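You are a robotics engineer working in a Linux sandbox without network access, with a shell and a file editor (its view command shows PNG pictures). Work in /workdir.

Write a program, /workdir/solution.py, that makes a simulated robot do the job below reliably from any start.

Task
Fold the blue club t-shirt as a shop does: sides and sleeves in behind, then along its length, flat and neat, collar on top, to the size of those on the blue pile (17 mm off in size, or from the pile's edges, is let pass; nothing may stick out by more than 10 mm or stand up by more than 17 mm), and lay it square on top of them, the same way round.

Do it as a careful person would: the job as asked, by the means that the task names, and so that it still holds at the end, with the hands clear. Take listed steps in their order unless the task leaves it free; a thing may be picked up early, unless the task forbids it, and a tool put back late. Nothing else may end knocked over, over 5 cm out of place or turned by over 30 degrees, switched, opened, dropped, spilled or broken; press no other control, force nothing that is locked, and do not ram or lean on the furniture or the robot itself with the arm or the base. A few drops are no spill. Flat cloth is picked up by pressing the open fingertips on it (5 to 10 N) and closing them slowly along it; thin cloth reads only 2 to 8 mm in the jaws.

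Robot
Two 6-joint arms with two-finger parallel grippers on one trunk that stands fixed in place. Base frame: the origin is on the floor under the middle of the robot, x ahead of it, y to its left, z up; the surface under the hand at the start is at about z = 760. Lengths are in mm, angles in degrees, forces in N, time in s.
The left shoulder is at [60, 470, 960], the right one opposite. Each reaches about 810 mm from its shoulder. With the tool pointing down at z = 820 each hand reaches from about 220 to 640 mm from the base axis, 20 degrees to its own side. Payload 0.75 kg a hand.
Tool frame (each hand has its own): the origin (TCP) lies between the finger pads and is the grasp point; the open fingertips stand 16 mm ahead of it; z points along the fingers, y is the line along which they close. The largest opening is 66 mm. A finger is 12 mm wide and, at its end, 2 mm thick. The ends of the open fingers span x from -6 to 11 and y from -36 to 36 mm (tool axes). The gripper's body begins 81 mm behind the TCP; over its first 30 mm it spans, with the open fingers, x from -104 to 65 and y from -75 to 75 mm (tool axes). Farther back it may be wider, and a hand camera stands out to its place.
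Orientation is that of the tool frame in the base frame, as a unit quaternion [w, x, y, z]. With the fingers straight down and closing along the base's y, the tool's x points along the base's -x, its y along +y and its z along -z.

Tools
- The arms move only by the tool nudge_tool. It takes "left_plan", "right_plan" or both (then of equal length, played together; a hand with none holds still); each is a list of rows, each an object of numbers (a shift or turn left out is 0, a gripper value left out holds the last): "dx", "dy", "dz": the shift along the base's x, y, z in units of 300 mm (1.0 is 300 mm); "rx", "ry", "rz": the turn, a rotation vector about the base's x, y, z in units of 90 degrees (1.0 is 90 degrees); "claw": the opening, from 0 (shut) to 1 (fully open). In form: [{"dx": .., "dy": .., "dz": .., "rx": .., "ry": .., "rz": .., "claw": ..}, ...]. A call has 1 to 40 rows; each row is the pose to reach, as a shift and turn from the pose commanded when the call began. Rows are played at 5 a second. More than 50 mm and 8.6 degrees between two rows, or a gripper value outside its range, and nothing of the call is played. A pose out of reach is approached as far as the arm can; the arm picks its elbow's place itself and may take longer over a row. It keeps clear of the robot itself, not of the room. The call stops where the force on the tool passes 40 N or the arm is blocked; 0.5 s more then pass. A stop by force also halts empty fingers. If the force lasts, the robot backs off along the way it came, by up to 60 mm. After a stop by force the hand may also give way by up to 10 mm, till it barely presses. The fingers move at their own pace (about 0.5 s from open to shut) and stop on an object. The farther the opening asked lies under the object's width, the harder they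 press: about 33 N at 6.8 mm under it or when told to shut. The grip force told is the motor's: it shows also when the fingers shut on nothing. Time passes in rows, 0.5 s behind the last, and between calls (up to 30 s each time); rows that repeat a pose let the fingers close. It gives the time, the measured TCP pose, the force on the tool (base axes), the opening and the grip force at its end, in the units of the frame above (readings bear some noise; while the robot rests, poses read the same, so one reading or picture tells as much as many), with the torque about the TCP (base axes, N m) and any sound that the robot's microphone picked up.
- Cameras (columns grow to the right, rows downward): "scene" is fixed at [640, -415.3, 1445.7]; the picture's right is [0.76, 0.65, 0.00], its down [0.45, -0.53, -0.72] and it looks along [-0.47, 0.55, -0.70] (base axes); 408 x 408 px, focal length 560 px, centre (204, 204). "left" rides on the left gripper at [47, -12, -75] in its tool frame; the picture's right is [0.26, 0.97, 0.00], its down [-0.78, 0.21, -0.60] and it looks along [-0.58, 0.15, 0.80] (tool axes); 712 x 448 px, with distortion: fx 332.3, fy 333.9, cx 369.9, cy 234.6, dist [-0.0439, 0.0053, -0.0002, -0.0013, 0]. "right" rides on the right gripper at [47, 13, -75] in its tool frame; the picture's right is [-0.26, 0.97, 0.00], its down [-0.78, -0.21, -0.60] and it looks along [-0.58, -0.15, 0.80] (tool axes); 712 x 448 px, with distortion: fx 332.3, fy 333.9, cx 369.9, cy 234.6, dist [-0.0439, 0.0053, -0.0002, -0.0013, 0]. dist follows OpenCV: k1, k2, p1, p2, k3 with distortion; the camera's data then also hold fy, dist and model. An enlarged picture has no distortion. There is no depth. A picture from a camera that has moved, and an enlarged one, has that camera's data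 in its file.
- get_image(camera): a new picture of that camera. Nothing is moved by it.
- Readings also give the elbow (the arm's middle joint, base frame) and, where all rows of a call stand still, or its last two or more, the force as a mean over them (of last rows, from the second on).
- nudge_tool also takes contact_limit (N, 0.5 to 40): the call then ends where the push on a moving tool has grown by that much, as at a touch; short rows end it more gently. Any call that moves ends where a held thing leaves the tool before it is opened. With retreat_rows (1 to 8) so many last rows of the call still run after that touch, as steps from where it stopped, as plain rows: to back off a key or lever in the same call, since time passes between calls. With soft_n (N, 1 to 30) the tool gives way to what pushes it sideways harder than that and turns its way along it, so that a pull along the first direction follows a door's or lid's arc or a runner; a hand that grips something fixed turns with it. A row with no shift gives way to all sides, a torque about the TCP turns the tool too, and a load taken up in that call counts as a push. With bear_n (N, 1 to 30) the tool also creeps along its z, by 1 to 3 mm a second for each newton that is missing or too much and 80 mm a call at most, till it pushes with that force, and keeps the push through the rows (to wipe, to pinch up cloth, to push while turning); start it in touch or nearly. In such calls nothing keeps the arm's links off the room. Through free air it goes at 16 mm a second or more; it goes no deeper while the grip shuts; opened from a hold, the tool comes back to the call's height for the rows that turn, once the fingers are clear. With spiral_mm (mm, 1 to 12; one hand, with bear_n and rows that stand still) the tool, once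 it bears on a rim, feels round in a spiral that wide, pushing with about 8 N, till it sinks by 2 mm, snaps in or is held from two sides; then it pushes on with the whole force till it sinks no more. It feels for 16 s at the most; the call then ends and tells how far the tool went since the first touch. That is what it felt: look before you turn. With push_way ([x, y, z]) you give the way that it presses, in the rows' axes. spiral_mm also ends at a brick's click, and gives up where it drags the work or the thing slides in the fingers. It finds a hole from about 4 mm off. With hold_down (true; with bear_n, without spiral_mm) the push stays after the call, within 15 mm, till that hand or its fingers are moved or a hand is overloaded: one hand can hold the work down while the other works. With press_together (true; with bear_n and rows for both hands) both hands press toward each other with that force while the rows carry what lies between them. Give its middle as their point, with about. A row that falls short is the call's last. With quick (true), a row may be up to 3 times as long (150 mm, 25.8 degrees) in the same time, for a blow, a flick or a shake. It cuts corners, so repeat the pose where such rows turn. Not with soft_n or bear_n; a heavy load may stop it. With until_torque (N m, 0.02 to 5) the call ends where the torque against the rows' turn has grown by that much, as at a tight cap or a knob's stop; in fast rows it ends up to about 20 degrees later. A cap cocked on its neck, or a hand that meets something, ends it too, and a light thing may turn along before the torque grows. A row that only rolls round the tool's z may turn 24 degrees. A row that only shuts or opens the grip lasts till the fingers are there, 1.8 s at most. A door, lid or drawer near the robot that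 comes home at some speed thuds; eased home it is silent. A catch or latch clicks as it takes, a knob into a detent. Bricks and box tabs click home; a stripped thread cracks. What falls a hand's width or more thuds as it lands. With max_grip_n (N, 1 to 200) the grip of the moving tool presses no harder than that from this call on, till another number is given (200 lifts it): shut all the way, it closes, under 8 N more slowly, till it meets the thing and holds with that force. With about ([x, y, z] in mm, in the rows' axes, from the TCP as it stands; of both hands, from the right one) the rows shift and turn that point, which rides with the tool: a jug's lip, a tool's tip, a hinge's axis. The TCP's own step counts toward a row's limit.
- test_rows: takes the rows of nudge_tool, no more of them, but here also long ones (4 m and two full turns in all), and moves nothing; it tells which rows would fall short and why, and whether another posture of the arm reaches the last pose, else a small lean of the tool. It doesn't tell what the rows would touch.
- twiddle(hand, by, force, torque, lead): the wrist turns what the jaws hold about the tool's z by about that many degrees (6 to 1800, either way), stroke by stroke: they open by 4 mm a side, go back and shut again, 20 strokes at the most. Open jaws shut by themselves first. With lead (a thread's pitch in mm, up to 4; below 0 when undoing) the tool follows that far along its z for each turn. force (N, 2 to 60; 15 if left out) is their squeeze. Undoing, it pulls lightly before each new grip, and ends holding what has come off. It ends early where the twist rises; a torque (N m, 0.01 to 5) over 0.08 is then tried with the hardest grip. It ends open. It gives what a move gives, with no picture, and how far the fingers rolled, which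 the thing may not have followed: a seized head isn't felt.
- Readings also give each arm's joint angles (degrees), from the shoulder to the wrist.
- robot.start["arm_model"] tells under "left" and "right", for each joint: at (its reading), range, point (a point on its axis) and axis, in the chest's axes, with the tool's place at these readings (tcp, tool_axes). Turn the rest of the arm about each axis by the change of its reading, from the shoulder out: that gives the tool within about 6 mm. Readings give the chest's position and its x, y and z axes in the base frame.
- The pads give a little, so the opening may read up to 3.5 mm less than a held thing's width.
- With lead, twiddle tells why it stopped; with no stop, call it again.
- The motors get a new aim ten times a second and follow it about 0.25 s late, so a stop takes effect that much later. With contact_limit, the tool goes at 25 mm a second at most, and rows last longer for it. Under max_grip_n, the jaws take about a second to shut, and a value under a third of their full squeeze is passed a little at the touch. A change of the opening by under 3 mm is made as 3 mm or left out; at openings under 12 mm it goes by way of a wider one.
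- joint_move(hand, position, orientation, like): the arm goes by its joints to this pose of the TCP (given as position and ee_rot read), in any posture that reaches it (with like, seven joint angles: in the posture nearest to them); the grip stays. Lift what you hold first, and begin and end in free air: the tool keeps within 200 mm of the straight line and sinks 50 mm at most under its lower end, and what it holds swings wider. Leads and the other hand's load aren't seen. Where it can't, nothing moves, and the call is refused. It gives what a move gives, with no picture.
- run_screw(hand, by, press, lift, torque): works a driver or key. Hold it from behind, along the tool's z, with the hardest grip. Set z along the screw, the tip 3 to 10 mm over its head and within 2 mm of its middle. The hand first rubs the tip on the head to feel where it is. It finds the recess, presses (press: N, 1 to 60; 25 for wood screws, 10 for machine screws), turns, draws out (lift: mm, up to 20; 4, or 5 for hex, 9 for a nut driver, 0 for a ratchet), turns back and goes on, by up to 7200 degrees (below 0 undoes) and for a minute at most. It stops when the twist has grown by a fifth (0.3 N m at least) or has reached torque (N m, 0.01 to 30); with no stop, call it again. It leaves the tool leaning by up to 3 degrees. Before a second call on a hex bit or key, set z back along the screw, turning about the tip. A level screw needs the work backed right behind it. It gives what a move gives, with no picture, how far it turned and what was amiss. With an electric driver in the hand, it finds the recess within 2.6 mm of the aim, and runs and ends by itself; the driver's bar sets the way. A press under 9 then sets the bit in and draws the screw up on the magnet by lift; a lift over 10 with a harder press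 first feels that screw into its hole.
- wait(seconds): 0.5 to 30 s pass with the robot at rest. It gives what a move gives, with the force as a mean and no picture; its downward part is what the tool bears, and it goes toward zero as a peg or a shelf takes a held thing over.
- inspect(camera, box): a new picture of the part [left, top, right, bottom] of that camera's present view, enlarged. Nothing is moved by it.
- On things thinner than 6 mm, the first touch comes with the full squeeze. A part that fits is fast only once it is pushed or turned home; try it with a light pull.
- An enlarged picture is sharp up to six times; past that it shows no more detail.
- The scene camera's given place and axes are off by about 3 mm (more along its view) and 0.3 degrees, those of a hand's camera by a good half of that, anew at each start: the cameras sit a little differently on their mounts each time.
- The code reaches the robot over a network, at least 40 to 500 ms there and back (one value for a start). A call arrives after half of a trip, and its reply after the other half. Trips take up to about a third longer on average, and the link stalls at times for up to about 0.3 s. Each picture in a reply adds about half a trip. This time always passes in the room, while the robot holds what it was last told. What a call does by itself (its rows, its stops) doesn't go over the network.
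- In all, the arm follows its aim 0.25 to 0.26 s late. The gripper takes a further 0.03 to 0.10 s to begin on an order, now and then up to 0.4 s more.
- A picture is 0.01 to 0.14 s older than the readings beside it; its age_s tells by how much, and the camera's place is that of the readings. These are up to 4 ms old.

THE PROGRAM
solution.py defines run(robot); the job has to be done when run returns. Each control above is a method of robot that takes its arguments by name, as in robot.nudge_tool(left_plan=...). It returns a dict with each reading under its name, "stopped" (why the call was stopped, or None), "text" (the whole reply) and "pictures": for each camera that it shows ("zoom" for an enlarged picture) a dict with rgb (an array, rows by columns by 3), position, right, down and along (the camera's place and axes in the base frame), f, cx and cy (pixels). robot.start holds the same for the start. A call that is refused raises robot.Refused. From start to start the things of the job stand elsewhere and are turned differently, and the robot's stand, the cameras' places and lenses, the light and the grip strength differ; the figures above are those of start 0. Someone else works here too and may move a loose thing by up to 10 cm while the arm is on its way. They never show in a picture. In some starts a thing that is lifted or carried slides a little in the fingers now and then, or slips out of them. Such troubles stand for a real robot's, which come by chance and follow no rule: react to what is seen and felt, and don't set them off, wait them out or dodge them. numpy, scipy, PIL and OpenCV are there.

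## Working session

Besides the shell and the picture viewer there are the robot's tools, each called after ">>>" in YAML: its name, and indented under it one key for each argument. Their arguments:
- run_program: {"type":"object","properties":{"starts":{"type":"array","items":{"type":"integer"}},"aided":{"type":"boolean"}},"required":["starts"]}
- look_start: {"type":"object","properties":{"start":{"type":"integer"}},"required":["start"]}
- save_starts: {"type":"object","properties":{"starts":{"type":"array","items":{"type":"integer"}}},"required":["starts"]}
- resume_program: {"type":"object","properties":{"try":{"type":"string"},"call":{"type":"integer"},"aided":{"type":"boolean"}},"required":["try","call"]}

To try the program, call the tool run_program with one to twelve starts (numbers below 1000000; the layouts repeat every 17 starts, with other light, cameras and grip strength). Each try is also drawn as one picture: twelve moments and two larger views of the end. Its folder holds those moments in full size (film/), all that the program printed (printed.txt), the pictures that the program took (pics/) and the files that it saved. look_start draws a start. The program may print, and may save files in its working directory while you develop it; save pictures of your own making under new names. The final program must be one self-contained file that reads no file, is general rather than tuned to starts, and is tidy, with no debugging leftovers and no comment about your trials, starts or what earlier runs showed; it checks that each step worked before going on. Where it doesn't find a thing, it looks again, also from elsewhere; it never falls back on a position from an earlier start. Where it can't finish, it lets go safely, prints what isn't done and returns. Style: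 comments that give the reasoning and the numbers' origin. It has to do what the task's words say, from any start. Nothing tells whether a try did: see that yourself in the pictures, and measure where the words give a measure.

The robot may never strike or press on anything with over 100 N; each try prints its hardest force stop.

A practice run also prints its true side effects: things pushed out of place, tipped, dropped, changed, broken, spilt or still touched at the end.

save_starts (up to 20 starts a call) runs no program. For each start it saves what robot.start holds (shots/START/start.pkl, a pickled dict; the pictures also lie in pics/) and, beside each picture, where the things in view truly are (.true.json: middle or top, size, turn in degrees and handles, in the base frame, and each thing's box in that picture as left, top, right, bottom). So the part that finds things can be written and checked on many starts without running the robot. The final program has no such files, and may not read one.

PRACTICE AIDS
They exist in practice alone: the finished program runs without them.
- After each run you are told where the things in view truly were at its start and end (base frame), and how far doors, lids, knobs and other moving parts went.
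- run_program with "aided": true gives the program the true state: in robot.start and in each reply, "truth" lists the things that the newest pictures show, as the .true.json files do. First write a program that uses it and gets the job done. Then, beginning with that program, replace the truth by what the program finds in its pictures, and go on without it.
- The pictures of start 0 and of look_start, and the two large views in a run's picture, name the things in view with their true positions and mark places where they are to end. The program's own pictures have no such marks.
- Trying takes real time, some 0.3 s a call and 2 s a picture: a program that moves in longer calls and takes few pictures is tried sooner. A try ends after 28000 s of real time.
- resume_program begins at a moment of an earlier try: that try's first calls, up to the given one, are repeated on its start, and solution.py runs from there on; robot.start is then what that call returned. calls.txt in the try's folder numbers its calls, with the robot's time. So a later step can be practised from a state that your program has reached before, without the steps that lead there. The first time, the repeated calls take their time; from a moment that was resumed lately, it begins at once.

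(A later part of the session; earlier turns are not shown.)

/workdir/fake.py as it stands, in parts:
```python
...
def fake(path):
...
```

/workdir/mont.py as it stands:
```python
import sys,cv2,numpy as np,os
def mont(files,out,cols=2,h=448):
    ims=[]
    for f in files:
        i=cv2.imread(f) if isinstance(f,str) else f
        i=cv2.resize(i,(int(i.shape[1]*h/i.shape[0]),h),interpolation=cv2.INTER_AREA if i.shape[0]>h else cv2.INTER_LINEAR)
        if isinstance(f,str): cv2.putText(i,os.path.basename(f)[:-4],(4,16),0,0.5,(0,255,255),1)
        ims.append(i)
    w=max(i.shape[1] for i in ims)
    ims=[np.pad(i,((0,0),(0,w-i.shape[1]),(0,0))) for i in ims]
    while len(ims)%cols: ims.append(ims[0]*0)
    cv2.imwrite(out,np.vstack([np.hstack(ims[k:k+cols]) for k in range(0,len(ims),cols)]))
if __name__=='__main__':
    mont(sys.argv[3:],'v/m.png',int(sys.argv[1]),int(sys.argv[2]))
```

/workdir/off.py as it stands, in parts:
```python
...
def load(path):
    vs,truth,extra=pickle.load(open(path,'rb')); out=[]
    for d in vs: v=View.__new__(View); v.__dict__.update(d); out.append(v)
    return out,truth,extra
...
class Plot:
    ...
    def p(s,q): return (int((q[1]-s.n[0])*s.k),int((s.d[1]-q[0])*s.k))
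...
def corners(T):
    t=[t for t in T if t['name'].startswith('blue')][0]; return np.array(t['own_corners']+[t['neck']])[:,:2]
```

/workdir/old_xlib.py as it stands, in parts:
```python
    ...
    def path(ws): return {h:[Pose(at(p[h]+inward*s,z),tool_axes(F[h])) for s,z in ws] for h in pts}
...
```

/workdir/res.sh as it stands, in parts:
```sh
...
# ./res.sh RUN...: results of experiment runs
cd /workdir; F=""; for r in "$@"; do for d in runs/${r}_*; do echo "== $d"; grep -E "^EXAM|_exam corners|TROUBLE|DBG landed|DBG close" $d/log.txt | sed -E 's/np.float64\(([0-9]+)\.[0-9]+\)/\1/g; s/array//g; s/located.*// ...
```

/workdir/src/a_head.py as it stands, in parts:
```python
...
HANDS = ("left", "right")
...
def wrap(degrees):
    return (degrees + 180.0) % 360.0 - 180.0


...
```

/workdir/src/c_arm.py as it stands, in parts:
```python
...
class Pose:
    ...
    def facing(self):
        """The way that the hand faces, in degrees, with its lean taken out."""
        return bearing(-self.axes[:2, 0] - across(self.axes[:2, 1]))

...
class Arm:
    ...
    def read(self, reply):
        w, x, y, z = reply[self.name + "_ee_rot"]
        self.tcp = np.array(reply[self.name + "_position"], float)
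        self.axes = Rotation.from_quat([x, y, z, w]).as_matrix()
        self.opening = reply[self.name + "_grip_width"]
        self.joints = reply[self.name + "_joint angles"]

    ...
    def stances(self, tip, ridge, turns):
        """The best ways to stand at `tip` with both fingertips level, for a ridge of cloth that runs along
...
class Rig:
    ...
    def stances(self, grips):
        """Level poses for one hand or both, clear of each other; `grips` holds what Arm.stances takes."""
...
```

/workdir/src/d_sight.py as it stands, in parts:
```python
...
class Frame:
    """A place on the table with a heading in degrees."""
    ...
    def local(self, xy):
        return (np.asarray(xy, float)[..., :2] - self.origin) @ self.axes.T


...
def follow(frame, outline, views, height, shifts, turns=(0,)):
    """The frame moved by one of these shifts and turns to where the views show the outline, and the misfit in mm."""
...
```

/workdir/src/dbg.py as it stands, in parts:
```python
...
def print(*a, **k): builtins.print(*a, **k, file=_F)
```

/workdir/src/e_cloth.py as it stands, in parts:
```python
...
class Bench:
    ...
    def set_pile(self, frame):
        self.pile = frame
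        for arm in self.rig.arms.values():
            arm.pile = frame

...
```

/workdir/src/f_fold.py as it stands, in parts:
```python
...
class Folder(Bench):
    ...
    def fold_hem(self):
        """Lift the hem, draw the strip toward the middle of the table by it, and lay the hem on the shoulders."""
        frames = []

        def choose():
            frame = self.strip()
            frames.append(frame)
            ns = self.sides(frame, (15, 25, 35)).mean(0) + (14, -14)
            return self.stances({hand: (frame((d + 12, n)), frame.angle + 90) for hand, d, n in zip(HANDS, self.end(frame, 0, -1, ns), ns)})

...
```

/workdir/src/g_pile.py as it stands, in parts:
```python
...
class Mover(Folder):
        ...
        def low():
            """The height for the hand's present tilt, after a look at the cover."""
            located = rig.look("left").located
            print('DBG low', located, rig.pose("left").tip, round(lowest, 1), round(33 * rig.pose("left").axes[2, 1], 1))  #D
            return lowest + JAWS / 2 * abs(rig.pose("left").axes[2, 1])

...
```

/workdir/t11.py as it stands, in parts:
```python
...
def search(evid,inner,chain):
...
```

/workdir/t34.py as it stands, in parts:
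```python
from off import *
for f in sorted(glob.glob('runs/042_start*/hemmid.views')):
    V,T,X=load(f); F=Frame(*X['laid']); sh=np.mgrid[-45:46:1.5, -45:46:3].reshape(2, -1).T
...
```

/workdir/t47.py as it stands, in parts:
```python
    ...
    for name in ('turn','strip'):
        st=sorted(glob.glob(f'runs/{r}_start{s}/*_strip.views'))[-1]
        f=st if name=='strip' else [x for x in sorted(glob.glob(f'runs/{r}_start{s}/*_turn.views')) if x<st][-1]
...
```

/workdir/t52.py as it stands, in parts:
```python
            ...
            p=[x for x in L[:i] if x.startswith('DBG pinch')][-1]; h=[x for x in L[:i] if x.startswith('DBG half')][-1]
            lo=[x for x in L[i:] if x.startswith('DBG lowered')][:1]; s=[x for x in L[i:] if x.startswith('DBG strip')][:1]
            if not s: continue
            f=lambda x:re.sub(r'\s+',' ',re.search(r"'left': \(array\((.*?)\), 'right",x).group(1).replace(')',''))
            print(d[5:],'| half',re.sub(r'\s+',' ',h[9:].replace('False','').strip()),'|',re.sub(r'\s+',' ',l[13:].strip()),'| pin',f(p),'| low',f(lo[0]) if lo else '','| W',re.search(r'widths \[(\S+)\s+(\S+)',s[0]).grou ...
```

View /workdir/v/strips.png

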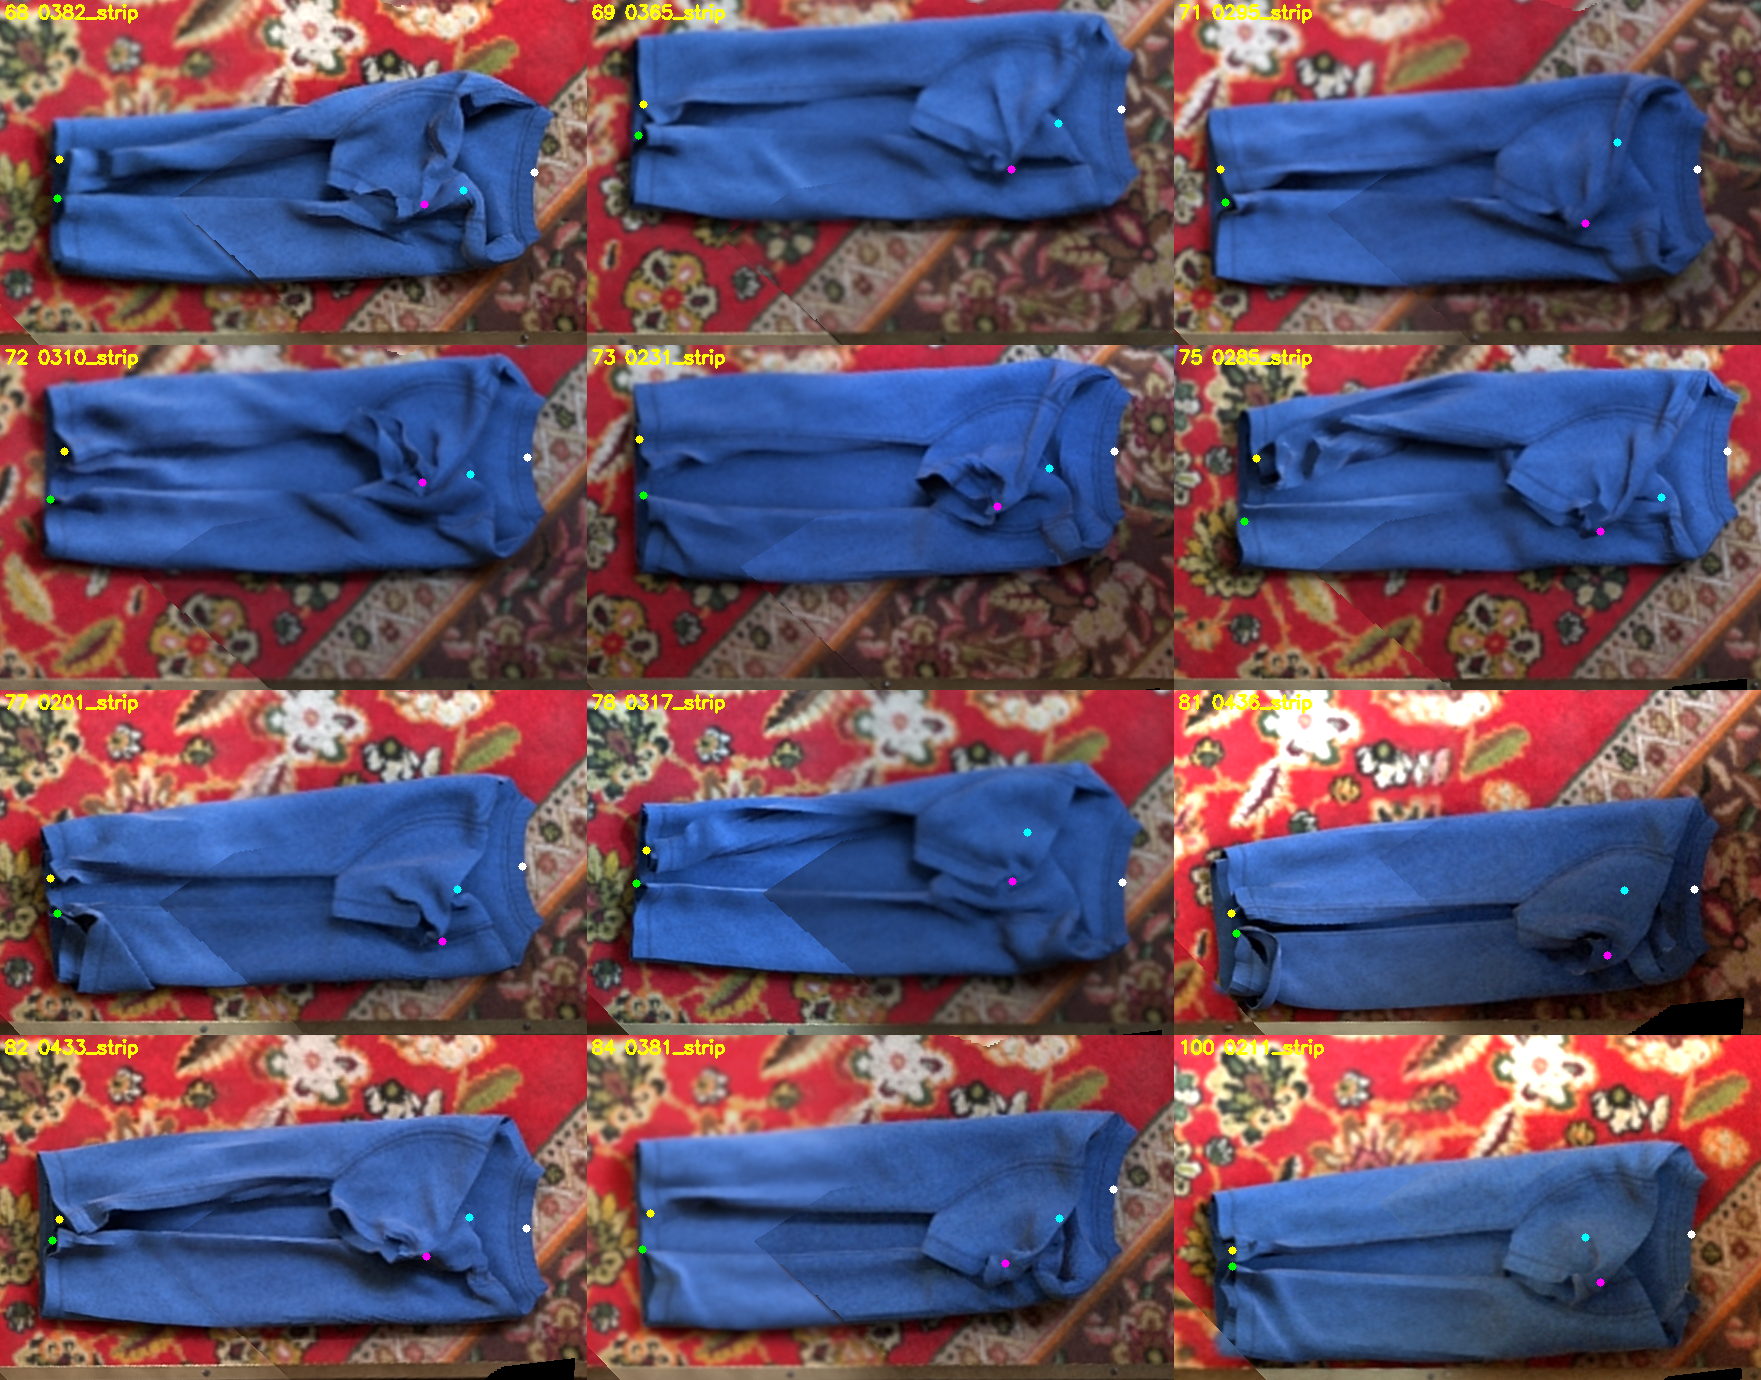

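View /workdir/v/m.png

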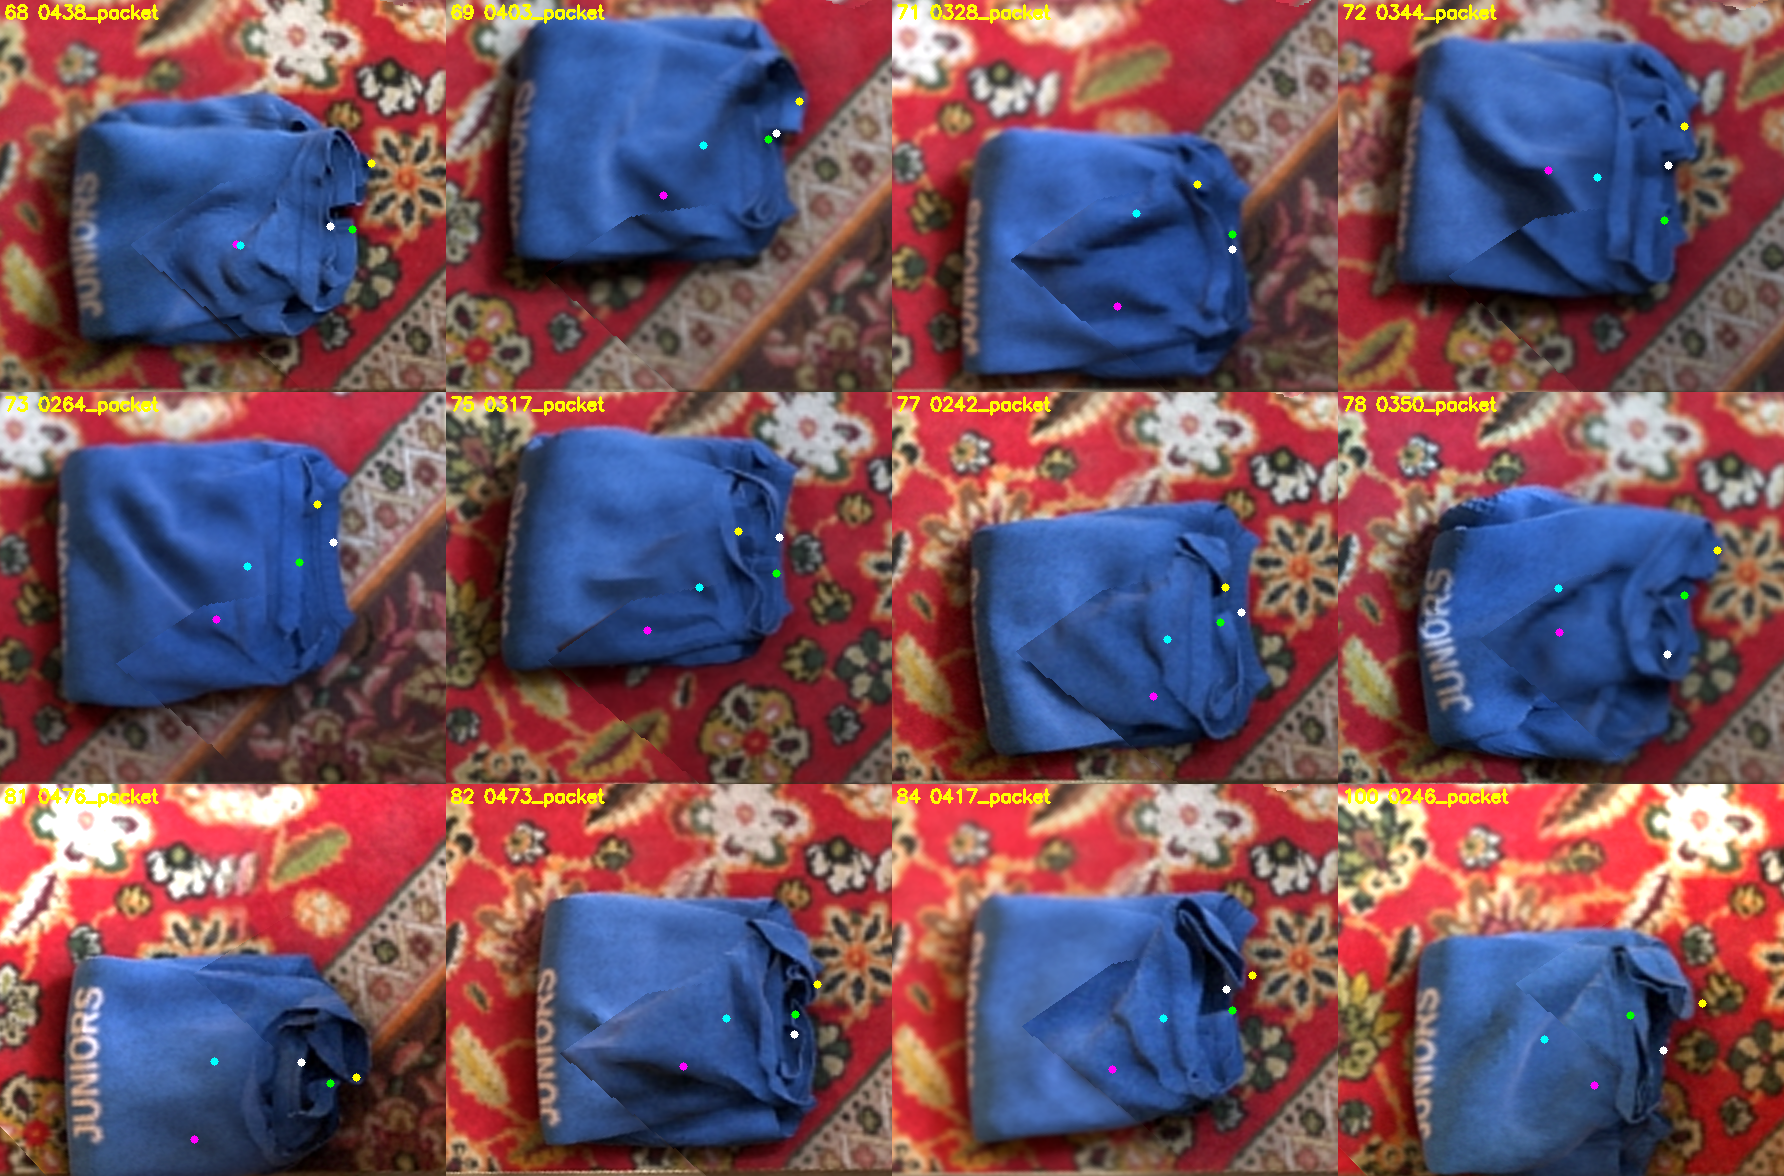

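```bash
cd /workdir && for s in 68 69 72 73 75 77 78 81 84; do echo "== $s"; grep -v '^   #' runs/057_start$s/log.txt | awk '/^DBG pile \[/{a=$0} /^DBG pinch/{p=$0} /^DBG flip/{print a; print p; print} /^DBG landed/{print} /_exam pile/{print} /_exam corners/{sub(/corners.*own/,"own"); print}' | sed 's/array//g; s/np.float64//g; s/  */ /g; s/\(\.[0-9]\)[0-9]*/\1/g; s/home.*//' | cut -c1-200; done
```

```text
== 68
DBG pile [394.9 206.3 3.8] [(([387., 205.]), 3.0, 0, 791.0), (([422., 209.]), 0.0, 0, 770.0)]
DBG pinch {'left': (([ 2.9, -2.1, 7. ]), 7.0, 3, 36), 'right': (([ 3.9, -0.3, 5. ]), 5.5, 3, 8)}
DBG flip hold [15.5 9.8] [-69.8 68.3] length 210.5
DBG landed {'left': (([-83.3, 70. ]), (25.4), ([ 0.2, -0.6, -0.8]), -90), 'right': (([-84.6, -70.8]), (16.5), ([ 0.4, 0.1, -0.9]), -78)}
0534_exam pile [(([386., 205.]), 3.0, 0, 791.0), (([422., 209.]), 0.0, 0, 770.0)] seen [394.9 206.3 3.8] 
0534_exam own [[83.0, 32.0], [75.0, -22.0], [18.0, 7.0], [19.0, 12.0]] neck [89.4 24.4] top 44.0
== 69
DBG pile [414.9 171.4 2.2] [(([419., 170.]), 2.0, 0, 791.0), (([428., 170.]), -1.0, 0, 770.0)]
DBG pinch {'left': (([ 1.5, -4.3, 9.3]), 4.9, 1, 40), 'right': (([ 4.9, -0.8, 9.3]), 5.9, 1, 16)}
DBG flip hold [ 9.3 14.2] [-77. 76.8] length 208.3
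DBG landed {'left': (([-88. , 77.9]), (23.6), ([ 0.2, -0.6, -0.7]), -92), 'right': (([-75.9, -78.2]), (17.9), ([ 0.4, 0.1, -0.9]), -81)}
0526_exam pile [(([419., 170.]), 2.0, 0, 791.0), (([428., 170.]), -1.0, 0, 770.0)] seen [414.9 171.4 2.2] 
0526_exam own [[91.0, 38.0], [101.0, -65.0], [19.0, 35.0], [63.0, 25.0]] neck [104.9 -5.7] top 33.0
== 72
DBG pile [425.3 152.9 0.2] [(([424., 152.]), -1.0, 0, 791.0), (([434., 150.]), -3.0, 0, 770.0)]
DBG pinch {'left': (([ 2.2, -5.9, 10.2]), 4.7, -2, 32), 'right': (([-0.1, 3.2, 7.9]), 6.6, -2, 8)}
DBG flip hold [ 7.8 19. ] [-75.1 69.8] length 207.0
DBG landed {'left': (([-88.2, 75.9]), (23.2), ([ 0.2, -0.6, -0.8]), -94), 'right': (([-73.1, -71.5]), (17.0), ([ 0.4, 0.1, -0.9]), -82)}
0445_exam pile [(([424., 152.]), -1.0, 0, 791.0), (([434., 150.]), -3.0, 0, 770.0)] seen [425.3 152.9 0.2] 
0445_exam own [[89.0, 55.0], [91.0, -52.0], [33.0, 12.0], [65.0, 43.0]] neck [108.7 20.9] top 41.0
== 73
DBG pile [436.9 156.4 2.3] [(([440., 155.]), 1.0, 0, 791.0), (([450., 155.]), 0.0, 0, 770.0)]
DBG pinch {'left': (([ 2.8, -1.5, 3. ]), 2.5, 0, 24), 'right': (([-1.9, 1. , 2.8]), 7.8, 45, 8)}
DBG flip hold [-1.7 17.5] [-80. 72.6] length 214.9
DBG landed {'left': (([-99.7, 79.2]), (22.9), ([ 0.2, -0.4, -0.9]), -94), 'right': (([-79.5, -75.6]), (15.7), ([ 0.4, 0.1, -0.9]), -49)}
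0392_exam pile [(([439., 155.]), 1.0, 0, 791.0), (([450., 155.]), 0.0, 0, 770.0)] seen [436.9 156.4 2.3] 
0392_exam own [[83.0, 18.0], [38.0, -118.0], [7.0, 18.0], [60.0, 6.0]] neck [109.8 -13.9] top 47.0
== 75
DBG pile [393.3 203.1 0.8] [(([391., 198.]), 0.0, 0, 791.0), (([403., 201.]), -2.0, 0, 770.0)]
DBG pinch {'left': (([-0.1, -9.3, 12.9]), 5.2, 0, 40), 'right': (([ 1. , -2. , 4.5]), 7.3, 5, 12)}
DBG flip hold [13.3 19.1] [-72.3 64.5] length 208.9
DBG landed {'left': (([-85.7, 71.2]), (25.8), ([ 0.2, -0.7, -0.7]), -94), 'right': (([-75.8, -67. ]), (14.2), ([ 0.4, 0.2, -0.9]), -78)}
0406_exam pile [(([381., 186.]), -6.0, 0, 791.0), (([403., 201.]), -2.0, 0, 770.0)] seen [393.3 203.1 0.8] 
0406_exam own [[86.0, 41.0], [76.0, -42.0], [10.0, 50.0], [58.0, 35.0]] neck [ 95. -24.2] top 41.0
== 77
DBG pile [431.5 147.2 -3.6] [(([431., 146.]), -5.0, 0, 791.0), (([440., 141.]), -7.0, 0, 770.0)]
DBG pinch {'left': (([ 1. , -6.3, 8.5]), 6.2, 6, 28), 'right': (([4.3, 2. , 7.2]), 5.7, 6, 0)}
DBG flip hold [12.4 19. ] [-70.8 67.8] length 210.7
DBG landed {'left': (([-85.1, 72.7]), (24.0), ([ 0.2, -0.6, -0.8]), -97), 'right': (([-74.2, -69.5]), (17.2), ([ 0.4, 0. , -0.9]), -82)}
0338_exam pile [(([431., 146.]), -5.0, 0, 791.0), (([440., 141.]), -7.0, 0, 770.0)] seen [431.5 147.2 -3.6] 
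0338_exam own [[78.0, 23.0], [108.0, -82.0], [29.0, 45.0], [52.0, 24.0]] neck [102.1 2.9] top 33.0
== 78
DBG pile [426.9 167.3 1.5] [(([428., 168.]), 0.0, 0, 791.0), (([439., 170.]), -2.0, 0, 770.0)]
DBG pinch {'left': (([ 1. , -4.1, 8.3]), 5.1, -1, 32), 'right': (([5.3, 0.8, 9.6]), 8.6, -1, 8)}
DBG flip hold [13. 16.7] [-77.7 74. ] length 219.2
DBG landed {'left': (([-89.6, 78.6]), (23.5), ([ 0.3, -0.6, -0.8]), -92), 'right': (([-78.8, -77.6]), (17.9), ([ 0.4, 0.1, -0.9]), -81)}
0473_exam pile [(([428., 168.]), 0.0, 0, 791.0), (([439., 170.]), -2.0, 0, 770.0)] seen [426.9 167.3 1.5] 
0473_exam own [[110.0, 35.0], [93.0, -44.0], [19.0, 3.0], [14.0, -24.0]] neck [87. 34.] top 36.0
== 81
DBG pile [465.8 165.6 -0.9] [(([465., 169.]), -2.0, 0, 791.0), (([471., 169.]), -4.0, 0, 770.0)]
DBG pinch {'left': (([ 1. , -5.1, 8.1]), 4.1, 3, 36), 'right': (([4. , 6.4, 8. ]), 7.2, 3, 8)}
DBG flip hold [ 6.9 17.1] [-67.6 66.2] length 222.3
DBG landed {'left': (([-98.9, 65.7]), (23.0), ([ 0.2, -0.7, -0.7]), -96), 'right': (([-82.8, -69.2]), (13.4), ([ 0.4, 0.1, -0.9]), -84)}
0624_exam pile [(([448., 153.]), -10.0, 0, 791.0), (([471., 169.]), -4.0, 0, 770.0)] seen [465.8 165.6 -0.9] 
0624_exam own [[103.0, 33.0], [101.0, -49.0], [2.0, 47.0], [25.0, -14.0]] neck [ 79. -10.4] top 36.0
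== 84
DBG pile [507.1 155.1 -9.2] [(([511., 152.]), -10.0, 0, 791.0), (([520., 147.]), -12.0, 0, 770.0)]
DBG pinch {'left': (([ 2.2, -6.3, 9.6]), 8.6, 0, 28), 'right': (([2.9, 7.5, 9.2]), 6.2, 5, 4)}
DBG flip hold [ 5.5 19.9] [-69.9 71.1] length 206.5
DBG landed {'left': (([-89.2, 69.7]), (22.5), ([ 0.1, -0.6, -0.8]), -108), 'right': (([-73.3, -71. ]), (17.2), ([ 0.5, 0.2, -0.9]), -89)}
0520_exam pile [(([509., 151.]), -11.0, 0, 791.0), (([520., 147.]), -12.0, 0, 770.0)] seen [507.1 155.1 -9.2] 
0520_exam own [[63.0, 10.0], [90.0, -102.0], [53.0, 17.0], [49.0, 10.0]] neck [109.8 22.4] top 44.0
```

```bash
cd /workdir && cat > t54.py <<'EOF'
exec(open('fake.py').read())
import builtins
from multiprocessing import Pool
b=fake('runs/056_start57/0223_strip.pkl'); b.set_pile(Frame((500,250),0))
def off(p,r): return '  -- ' if not p else '%2d/%2d'%tuple(abs(wrap(2*(q.facing()-r))/2) for q in p.values())
def one(k):
    sp,y=k; out='sp%d y%3d: '%k
    for x in (385,400,415,430,450):
        F=Frame((x,y),-87)
        out+=off(b.stances({h:(F((10,n)),F.angle+90) for h,n in zip(HANDS,(-sp/2,sp/2))}),F.angle+90)+'  '
    return out
builtins.print('x           385    400    415    430    450')
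for r in Pool(2).map(one,[(sp,y) for sp in (125,140,152) for y in (-30,-10,10,25,45)]): builtins.print(r)
EOF
python3 t54.py; grep -v '^   #' runs/057_*/log.txt | grep -h "side hold\|DBG half" | sed 's/runs.057_start//; s/.log.txt:DBG//; s/  */ /g' | awk '/side hold/{s=$(NF-1)" "$NF; f=$NF; n=1} /half/&&n&&f=="True"{print $0, "| lying", s; n=0}'
```

```text
x           385    400    415    430    450
sp125 y-30:  0/ 0   0/ 0   0/ 0   0/ 0   0/ 0  
sp125 y-10:  0/ 0   0/ 0   0/ 0   0/ 0   5/ 5  
sp125 y 10:  5/15   0/ 0   5/ 5   4/ 5  10/35  
sp125 y 25:  0/65   5/10   4/30   9/35   0/50  
sp125 y 45:  0/70  14/45   5/40   0/50  19/55  
sp140 y-30:  0/ 0   0/ 0   0/ 0   0/ 0   4/ 5  
sp140 y-10:  5/10   0/ 0   0/ 0   5/ 5   0/ 0  
sp140 y 10:  0/65   4/ 0   5/ 0   0/ 0   0/15  
sp140 y 25:  0/70   0/20   5/ 4   0/15   0/30  
sp140 y 45:  4/75   5/34   9/30  10/30   5/35  
sp152 y-30:  0/ 0   0/ 0   0/ 0   0/ 5   0/ 0  
sp152 y-10:  0/ 0   0/ 0   0/ 0   0/ 0   0/ 0  
sp152 y 10: 14/35   0/10   5/ 5   0/ 5   5/ 9  
sp152 y 25:  5/60   5/30   0/ 0   4/ 4   0/20  
sp152 y 45: 10/65   5/35   4/15   0/24  10/25  
100 half 3.9 False [415.7 49.3] 275 [74.6 86.4] 6 | lying 315 True
68 half 5.3 False [356.5 28.3] 285 [49.6 98.5] 32 | lying 317 True
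68 half 3.0 False [439.4 44.3] 270 [104.9 99. ] 5 | lying 271 True
68 half 3.3 False [420.6 42.8] 269 [86. 84.8] 10 | lying 276 True
69 half 3.8 False [392.8 49.8] 281 [ 76.6 117.3] 5 | lying 320 True
69 half 4.1 False [414.1 40.9] 272 [83.4 92.4] 6 | lying 272 True
71 half 7.3 False [346.1 14.4] 288 [ 41.1 114. ] 35 | lying 313 True
71 half 3.3 False [398.7 49.8] 273 [73.1 84.9] 3 | lying 268 True
72 half 4.5 False [356.7 50.1] 284 [ 46.9 103.9] 6 | lying 316 True
72 half 3.3 False [414.9 38.6] 272 [78.5 93.7] 9 | lying 270 True
73 half 1.9 False [417.2 41.7] 272 [100. 99.3] 8 | lying 311 True
75 half 3.2 False [390.1 44.6] 279 [ 61.6 110.5] 7 | lying 314 True
75 half 3.3 False [424.7 25. ] 270 [89.2 96.3] 3 | lying 270 True
77 half 3.1 False [379.4 43.2] 277 [63.3 92.1] 3 | lying 316 True
78 half 3.6 False [427.1 39.2] 268 [91.6 83. ] 10 | lying 269 True
81 half 3.8 False [423. 40.] 275 [78.1 91.2] 5 | lying 318 True
82 half 3.8 False [393.5 40.1] 272 [65.8 77.9] 5 | lying 269 True
84 half 3.7 False [409. 40.5] 273 [94. 96.9] 7 | lying 319 True
```

```bash
cd /workdir && cat > t59.py <<'EOF'
exec(open('off.py').read())
import re
for d in sorted(glob.glob('runs/057_start*')+glob.glob('runs/056_start*')):
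    if not os.path.exists(d+'/hemmid.views'): continue
    V,T,x=load(d+'/hemmid.views'); laid=Frame(*x['laid']); sh=x['shoulders']
    F,mis=follow(laid,sh,V,5.0,np.mgrid[-45:46:1.5,-45:46:3].reshape(2,-1).T)
    G,mis2=follow(laid,sh,V,5.0,np.mgrid[-45:46:3,-60:61:3].reshape(2,-1).T,range(-9,10,3))
    neck=corners(T)[4]; top=sh[:31,0].mean()
    _,T0,_=load(sorted(glob.glob(d+'/*_strip.views'))[-1]); _,T1,_=load(sorted(glob.glob(d+'/*_packet.views'))[-1])
    L=[l for l in open(d+'/log.txt') if not l.startswith('   #')]
    i=[k for k,l in enumerate(L) if l.startswith('DBG hem ')][-1]; s=[l for l in L[:i] if l.startswith('DBG strip')][-1]; o=np.array(re.search(r'\[(.*?)\]',s).group(1).split(),float)
    lying=Frame(o,laid.angle); low=[l for l in L[i:] if l.startswith('DBG lowered')][0]; p=[l for l in L[:i] if l.startswith('DBG pinch')][-1]
    f=lambda s:re.findall(r'\), ([\d.]+), (-?\d+), (\d+)\)',s)
    print(d[5:8],d[-2:],'neck0',lying.local(corners(T0)[4]),'mid',laid.local(neck),'shift',laid.local(F.origin),round(mis,1),'| end neck',F.local(corners(T1)[4]),'hem',F.local(corners(T1)[:2]).ravel(),'top %.0f'%top,[a[1] for a in f(p)],[a[1] for a in f(low)],re.findall(r'array\((.*?)\)',low.replace(' ','')))
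EOF
python3 t59.py; python3 crop.py '*_packet' 056 0 290 -300 30 1.35 4 51 52 53 55 57 58 60 63
```

```text
056 51 neck0 [417.2  -9. ] mid [423.1 -16.7] shift [ 7.5 -3. ] 2.5 | end neck [416.6 -12.8] hem [378.7 -25.2 409.9  34.8] top 417 ['4', '4'] ['3', '4'] ['[-0.1,-1.5,-0.3]', '[-3.8,-3.3,-4.5]']
056 52 neck0 [425.4   7.1] mid [426.9 -21.1] shift [  3. -21.] 3.5 | end neck [424.9  -0.2] hem [420.3 -13.  384.8  65.7] top 422 ['-177', '3'] ['-178', '2'] ['[2.2,-2.6,0.1]', '[-2.2,-3.4,-2.3]']
056 53 neck0 [416.4   6. ] mid [429.1   0.7] shift [13.5  0. ] 2.2 | end neck [415.6   0.7] hem [383.2 -61.1 416.   37.7] top 416 ['-178', '2'] ['-178', '3'] ['[-0.8,0.6,-4.]', '[-3.3,-2.9,-3.7]']
056 55 neck0 [411.6   2.3] mid [415.4   0.8] shift [4.5 3. ] 2.7 | end neck [410.9  -2.2] hem [432.3 -22.9 399.   63.2] top 415 ['-178', '2'] ['-178', '2'] ['[2.6,-6.1,7.1]', '[-3.9,-1.9,-2.4]']
056 57 neck0 [421.4  19.2] mid [424.2  16.2] shift [ 3. -3.] 1.8 | end neck [420.2  19.2] hem [423.2 -11.9 438.9  41.6] top 421 ['-178', '2'] ['-178', '2'] ['[1.1,0.1,-3.6]', '[-3.8,-2.7,-1.8]']
056 58 neck0 [427.2  -4.4] mid [422.1 -12. ] shift [-4.5 -3. ] 2.9 | end neck [425.5  -9.9] hem [429.8  -5.2 390.2  45.6] top 422 ['-176', '4'] ['-176', '3'] ['[0.9,-2.9,3.3]', '[-4.4,-3.4,-4.5]']
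056 60 neck0 [414.5  -8.2] mid [423.1 -11.4] shift [ 9. -3.] 2.8 | end neck [414.1  -8.4] hem [376.3  -4.8 412.2  13.9] top 415 ['-175', '5'] ['-174', '6'] ['[0.6,-5.9,9.1]', '[-4.6,-2.7,-4.]']
056 63 neck0 [413.5  -1.7] mid [419.2 -11.1] shift [ 7.5 -9. ] 2.7 | end neck [409.5  -5. ] hem [422.1 -10.9 424.2  33.1] top 414 ['-176', '4'] ['-176', '4'] ['[0.5,-1.8,-2.2]', '[-2.9,-2.7,-2.9]']
057 00 neck0 [415.4   6.7] mid [426.2  -4.8] shift [13.5 18. ] 4.0 | end neck [412.7 -23.8] hem [390.6   3.8 444.1   9. ] top 414 ['-11', '64'] ['-37', '64'] ['[1.6,1.,-3.5]', '[-3.7,-1.,-2.3]']
057 68 neck0 [419.7  -2.9] mid [426.8  -9. ] shift [7.5 3. ] 3.9 | end neck [421.4 -11.2] hem [437.2 -14.4 454.8  33.5] top 419 ['-11', '69'] ['-42', '70'] ['[0.9,-0.9,0.2]', '[-1.,0.8,-0.4]']
057 69 neck0 [417.6   4.1] mid [428.6   5.6] shift [7.5 3. ] 2.1 | end neck [419.1   1.7] hem [413.   -2.2 436.7  25.2] top 421 ['172', '37'] ['171', '37'] ['[2.4,0.9,-6.9]', '[-3.3,-1.7,-2.3]']
057 71 neck0 [420.7   3.6] mid [429.8 -26.1] shift [  7.5 -15. ] 3.9 | end neck [423.3 -11.2] hem [423.9  -0.2 399.9  38.1] top 423 ['-7', '53'] ['-39', '53'] ['[-0.1,-0.8,-1.3]', '[-3.1,-1.8,-0.7]']
057 72 neck0 [411.9   5. ] mid [423.3 -15.5] shift [  7.5 -27. ] 3.3 | end neck [415.8  11.5] hem [411.6 -29.4 428.6  40.2] top 417 ['172', '37'] ['171', '37'] ['[2.,-2.6,2.3]', '[-4.3,-2.8,-3.1]']
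057 73 neck0 [416.9   9.5] mid [422.2  -3.3] shift [  1.5 -15. ] 2.6 | end neck [421.7  12.7] hem [396.1  -1.2 411.   41.2] top 419 ['3', '23'] ['1', '23'] ['[1.4,1.1,-4.6]', '[-2.7,-2.3,-2.7]']
057 75 neck0 [423.9   7.8] mid [431.4   3.7] shift [4.5 3. ] 3.7 | end neck [425.9  -0.2] hem [422.4 -27.1 396.1   5.4] top 423 ['-7', '58'] ['-29', '58'] ['[1.8,1.2,-2.]', '[-4.9,-2.3,-2.6]']
057 77 neck0 [411.    3.7] mid [431.8   6. ] shift [16.5  3. ] 2.2 | end neck [415.2   2. ] hem [398.7  -3.7 404.7  21.9] top 416 ['-11', '39'] ['-11', '40'] ['[3.8,-1.5,-3.8]', '[-4.7,-2.2,-3.8]']
057 78 neck0 [417.9 -16. ] mid [426.7 -34.6] shift [21. 12.] 4.1 | end neck [405.8 -45.6] hem [421.1  -2.4 446.9  29.3] top 420 ['-12', '63'] ['-13', '63'] ['[0.6,-0.,-2.4]', '[-3.,-0.7,-0.9]']
057 81 neck0 [410.5  -0.8] mid [412.2 -19.3] shift [  0. -21.] 3.1 | end neck [413.3   2.6] hem [434.  -14.2 453.2 -11.8] top 417 ['170', '70'] ['170', '70'] ['[2.9,-4.2,4.2]', '[-2.5,-2.,-1.6]']
057 82 neck0 [411.1 -11. ] mid [433.6 -21.1] shift [19.5  3. ] 3.8 | end neck [411. -25.] hem [412.6 -10.  429.5  11.3] top 417 ['-8', '57'] ['-9', '58'] ['[3.9,2.4,-3.2]', '[-2.1,0.4,-1.]']
057 84 neck0 [412.8  11.8] mid [422.2   8.7] shift [ 6. -0.] 2.2 | end neck [415.9   5.7] hem [418.8  -9.6 435.7  15.3] top 414 ['-11', '34'] ['-32', '35'] ['[2.8,0.9,0.4]', '[-3.6,-1.3,-2.2]']
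```

View /workdir/v/m.png

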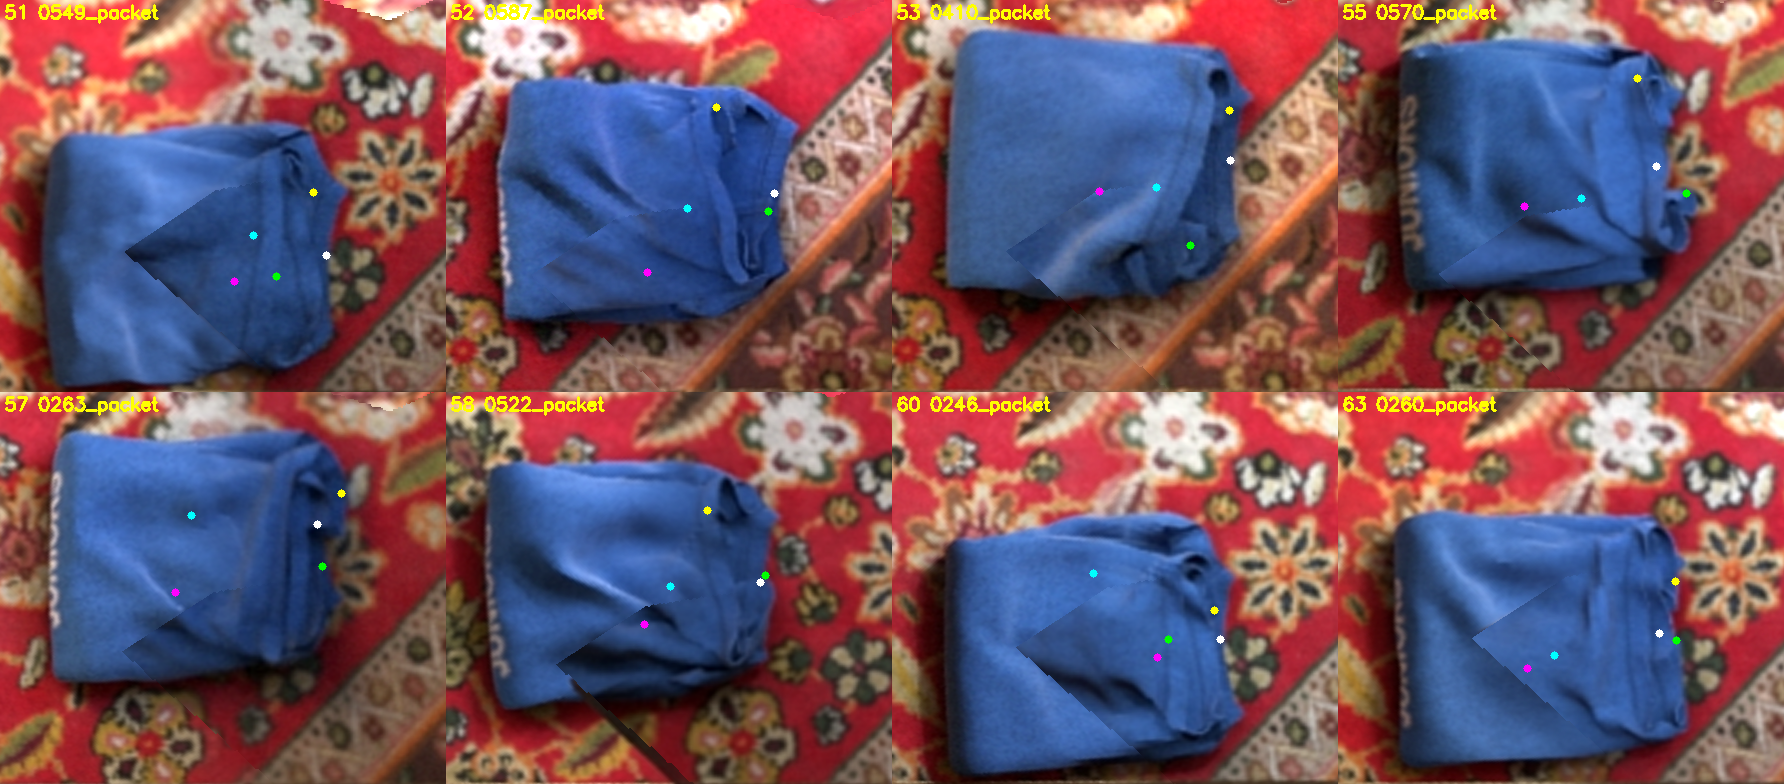

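```bash
cd /workdir && cat > t60.py <<'EOF'
exec(open('fake.py').read())
import builtins
from multiprocessing import Pool
LAY={0:(294,572,216,1),1:(242,445,362,29),7:(243,476,192,-13),10:(296,503,250,-5),14:(292,577,222,-17),16:(291,532,238,-26),12:(294,488,257,18),20:(242,400,190,2),21:(294,425,155,0)}
b=fake('runs/056_start57/0223_strip.pkl')
def off(q,r): return abs(wrap(2*(q.facing()-r))/2)
def lean(q): return np.degrees(np.arccos(min(1,-q.axes[2,2])))
def one(k):
    x,y=k; out='x%d y%3d far:'%k
    for e,px,py,a in LAY.values():
        b.set_pile(Frame((px,py),a)); G=Frame((x,y),-88)
        p=b.stances({'left':(G((17,149)),G.angle)}); out+=' %2d/%2d'%(off(p['left'],G.angle),lean(p['left'])) if p else '  -- '
    out+=' | hem:'
    for lay in (1,21):
      b.set_pile(Frame(LAY[lay][1:3],LAY[lay][3]))
      for sp in (128,140):
        F=Frame((x,y+4),-87); p=b.stances({h:(F((8,n)),F.angle+90) for h,n in zip(HANDS,(-sp/2,sp/2))})
        out+=' %2d/%2d'%tuple(off(q,F.angle+90) for q in p.values()) if p else '  -- '
    return out
builtins.print(' '*14+''.join('%6d'%k for k in LAY))
for r in Pool(2).map(one,[(x,y) for y in (-25,-12,0,12) for x in (375,385,395,405,415,425,445)]): builtins.print(r)
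EOF
python3 t60.py
```

```text
                   0     1     7    10    14    16    12    20    21
x375 y-25 far:  5/39  5/39 35/27  5/39  5/39  5/39  5/39  5/39 35/27 | hem:  0/ 0  0/ 0  0/ 0  0/ 0
x385 y-25 far:  5/44  5/44 40/31  5/44  5/44  5/44  5/44  5/44 70/36 | hem:  0/ 0  0/ 0  0/ 0  0/ 0
x395 y-25 far: 10/44 10/44 45/32 10/44 10/44 10/44 10/44 10/44 70/39 | hem:  0/ 0  0/ 0  0/ 0  0/ 0
x405 y-25 far: 14/44 10/51 45/36 10/51 14/44 14/44 10/51 14/44 70/43 | hem:  0/ 0  0/ 0  0/ 0  0/ 0
x415 y-25 far: 19/43 15/52 50/39 15/52 19/43 19/43 15/52 19/43  --  | hem:  0/ 0  0/ 0  0/ 0  0/ 0
x425 y-25 far: 30/44 20/51 50/39 20/51 25/48 30/44 20/51 25/48  --  | hem:  0/ 0  0/ 4  0/ 0  0/ 4
x445 y-25 far: 39/48 39/48  --  39/48 39/48 39/48 39/48  --   --  | hem:  0/ 5  0/ 0  0/ 5  0/ 0
x375 y-12 far:  5/36  5/36 19/28  5/36  5/36  5/36  5/36 10/31 19/28 | hem:  0/49  0/ 5  0/49  0/ 5
x385 y-12 far:  5/39  5/39 30/28  5/39  5/39  5/39  5/39 10/36 30/28 | hem:  0/25  0/45  0/25  0/45
x395 y-12 far:  5/44  5/44 55/31  5/44  5/44 10/39  5/44 10/39 80/44 | hem:  0/ 0  0/ 0  0/ 0  0/ 0
x405 y-12 far:  9/44  9/44 55/36  9/44  9/44 15/39  9/44  9/44  --  | hem:  0/ 0  0/ 0  0/ 0  0/ 0
x415 y-12 far: 14/44  9/51 55/36  9/51 14/44 20/40  9/51 14/44  --  | hem:  0/ 5  0/ 0  0/ 5  0/ 0
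x425 y-12 far: 19/43 15/52 60/39 15/52 19/43 25/39 15/52 19/43  --  | hem:  0/ 0  5/ 5  0/ 0  5/ 5
x445 y-12 far: 35/43 25/52  --  25/52 35/43 35/43 25/52 29/48  --  | hem:  0/ 5  0/ 0  0/ 5  0/ 0
x375 y  0 far:  5/31  5/31 10/28  5/31  5/31  5/31  5/31 10/28 10/28 | hem:  0/55  0/60  0/55  0/60
x385 y  0 far:  5/36  5/36 19/28  5/36  5/36 10/31  5/36 15/32 19/28 | hem:  0/60  0/45  0/60  0/45
x395 y  0 far: 15/32  5/39 30/27  5/39  5/39 15/32  5/39 15/32 30/27 | hem:  0/ 0  0/ 5  0/ 0  0/ 5
x405 y  0 far: 25/32  5/44 60/31  5/44 15/36 25/32  5/44 19/36  --  | hem:  0/ 0  0/ 0  0/ 0  0/ 0
x415 y  0 far: 35/32  9/44 65/36  9/44 19/36 30/36  9/44 19/36  --  | hem:  0/ 5  5/ 0  0/ 5  5/ 0
x425 y  0 far: 34/36 14/44 65/39 14/44 24/39 34/36 14/44 20/40  --  | hem:  0/ 0  5/ 5  0/ 0  5/ 5
x445 y  0 far: 35/39 20/51  --  30/44 35/39 40/39 20/51 30/44  --  | hem:  5/14  0/ 5  5/14  0/ 5
x375 y 12 far:  4/27  4/27  4/27  4/27  4/27  4/27  4/27  4/27  4/27 | hem:  0/60  0/65  0/60  0/65
x385 y 12 far: 10/28  5/31 10/28  5/31 10/28 10/28  5/31 10/28 10/28 | hem:  0/65  0/65  0/65  0/65
x395 y 12 far: 19/28  5/36 19/28  5/36 19/28 19/28  5/36 19/28 19/28 | hem:  0/20  0/30  0/20  0/30
x405 y 12 far: 29/27  4/39 29/27  4/39 24/31 29/27  4/39 24/31 29/27 | hem:  0/ 9  4/ 0  0/ 9  4/ 0
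x415 y 12 far: 50/31  5/48 70/36 10/39 30/31 35/32  5/48 25/32  --  | hem:  4/20  0/ 0  4/20  0/ 0
x425 y 12 far: 50/31 10/44 70/36 10/44 35/32 40/31 10/44 30/36  --  | hem:  0/10  0/ 4  0/10  0/ 4
x445 y 12 far: 50/36 19/43  --  19/43 40/35 45/36 19/43 30/39  --  | hem:  0/35  0/15  0/35  0/15
```

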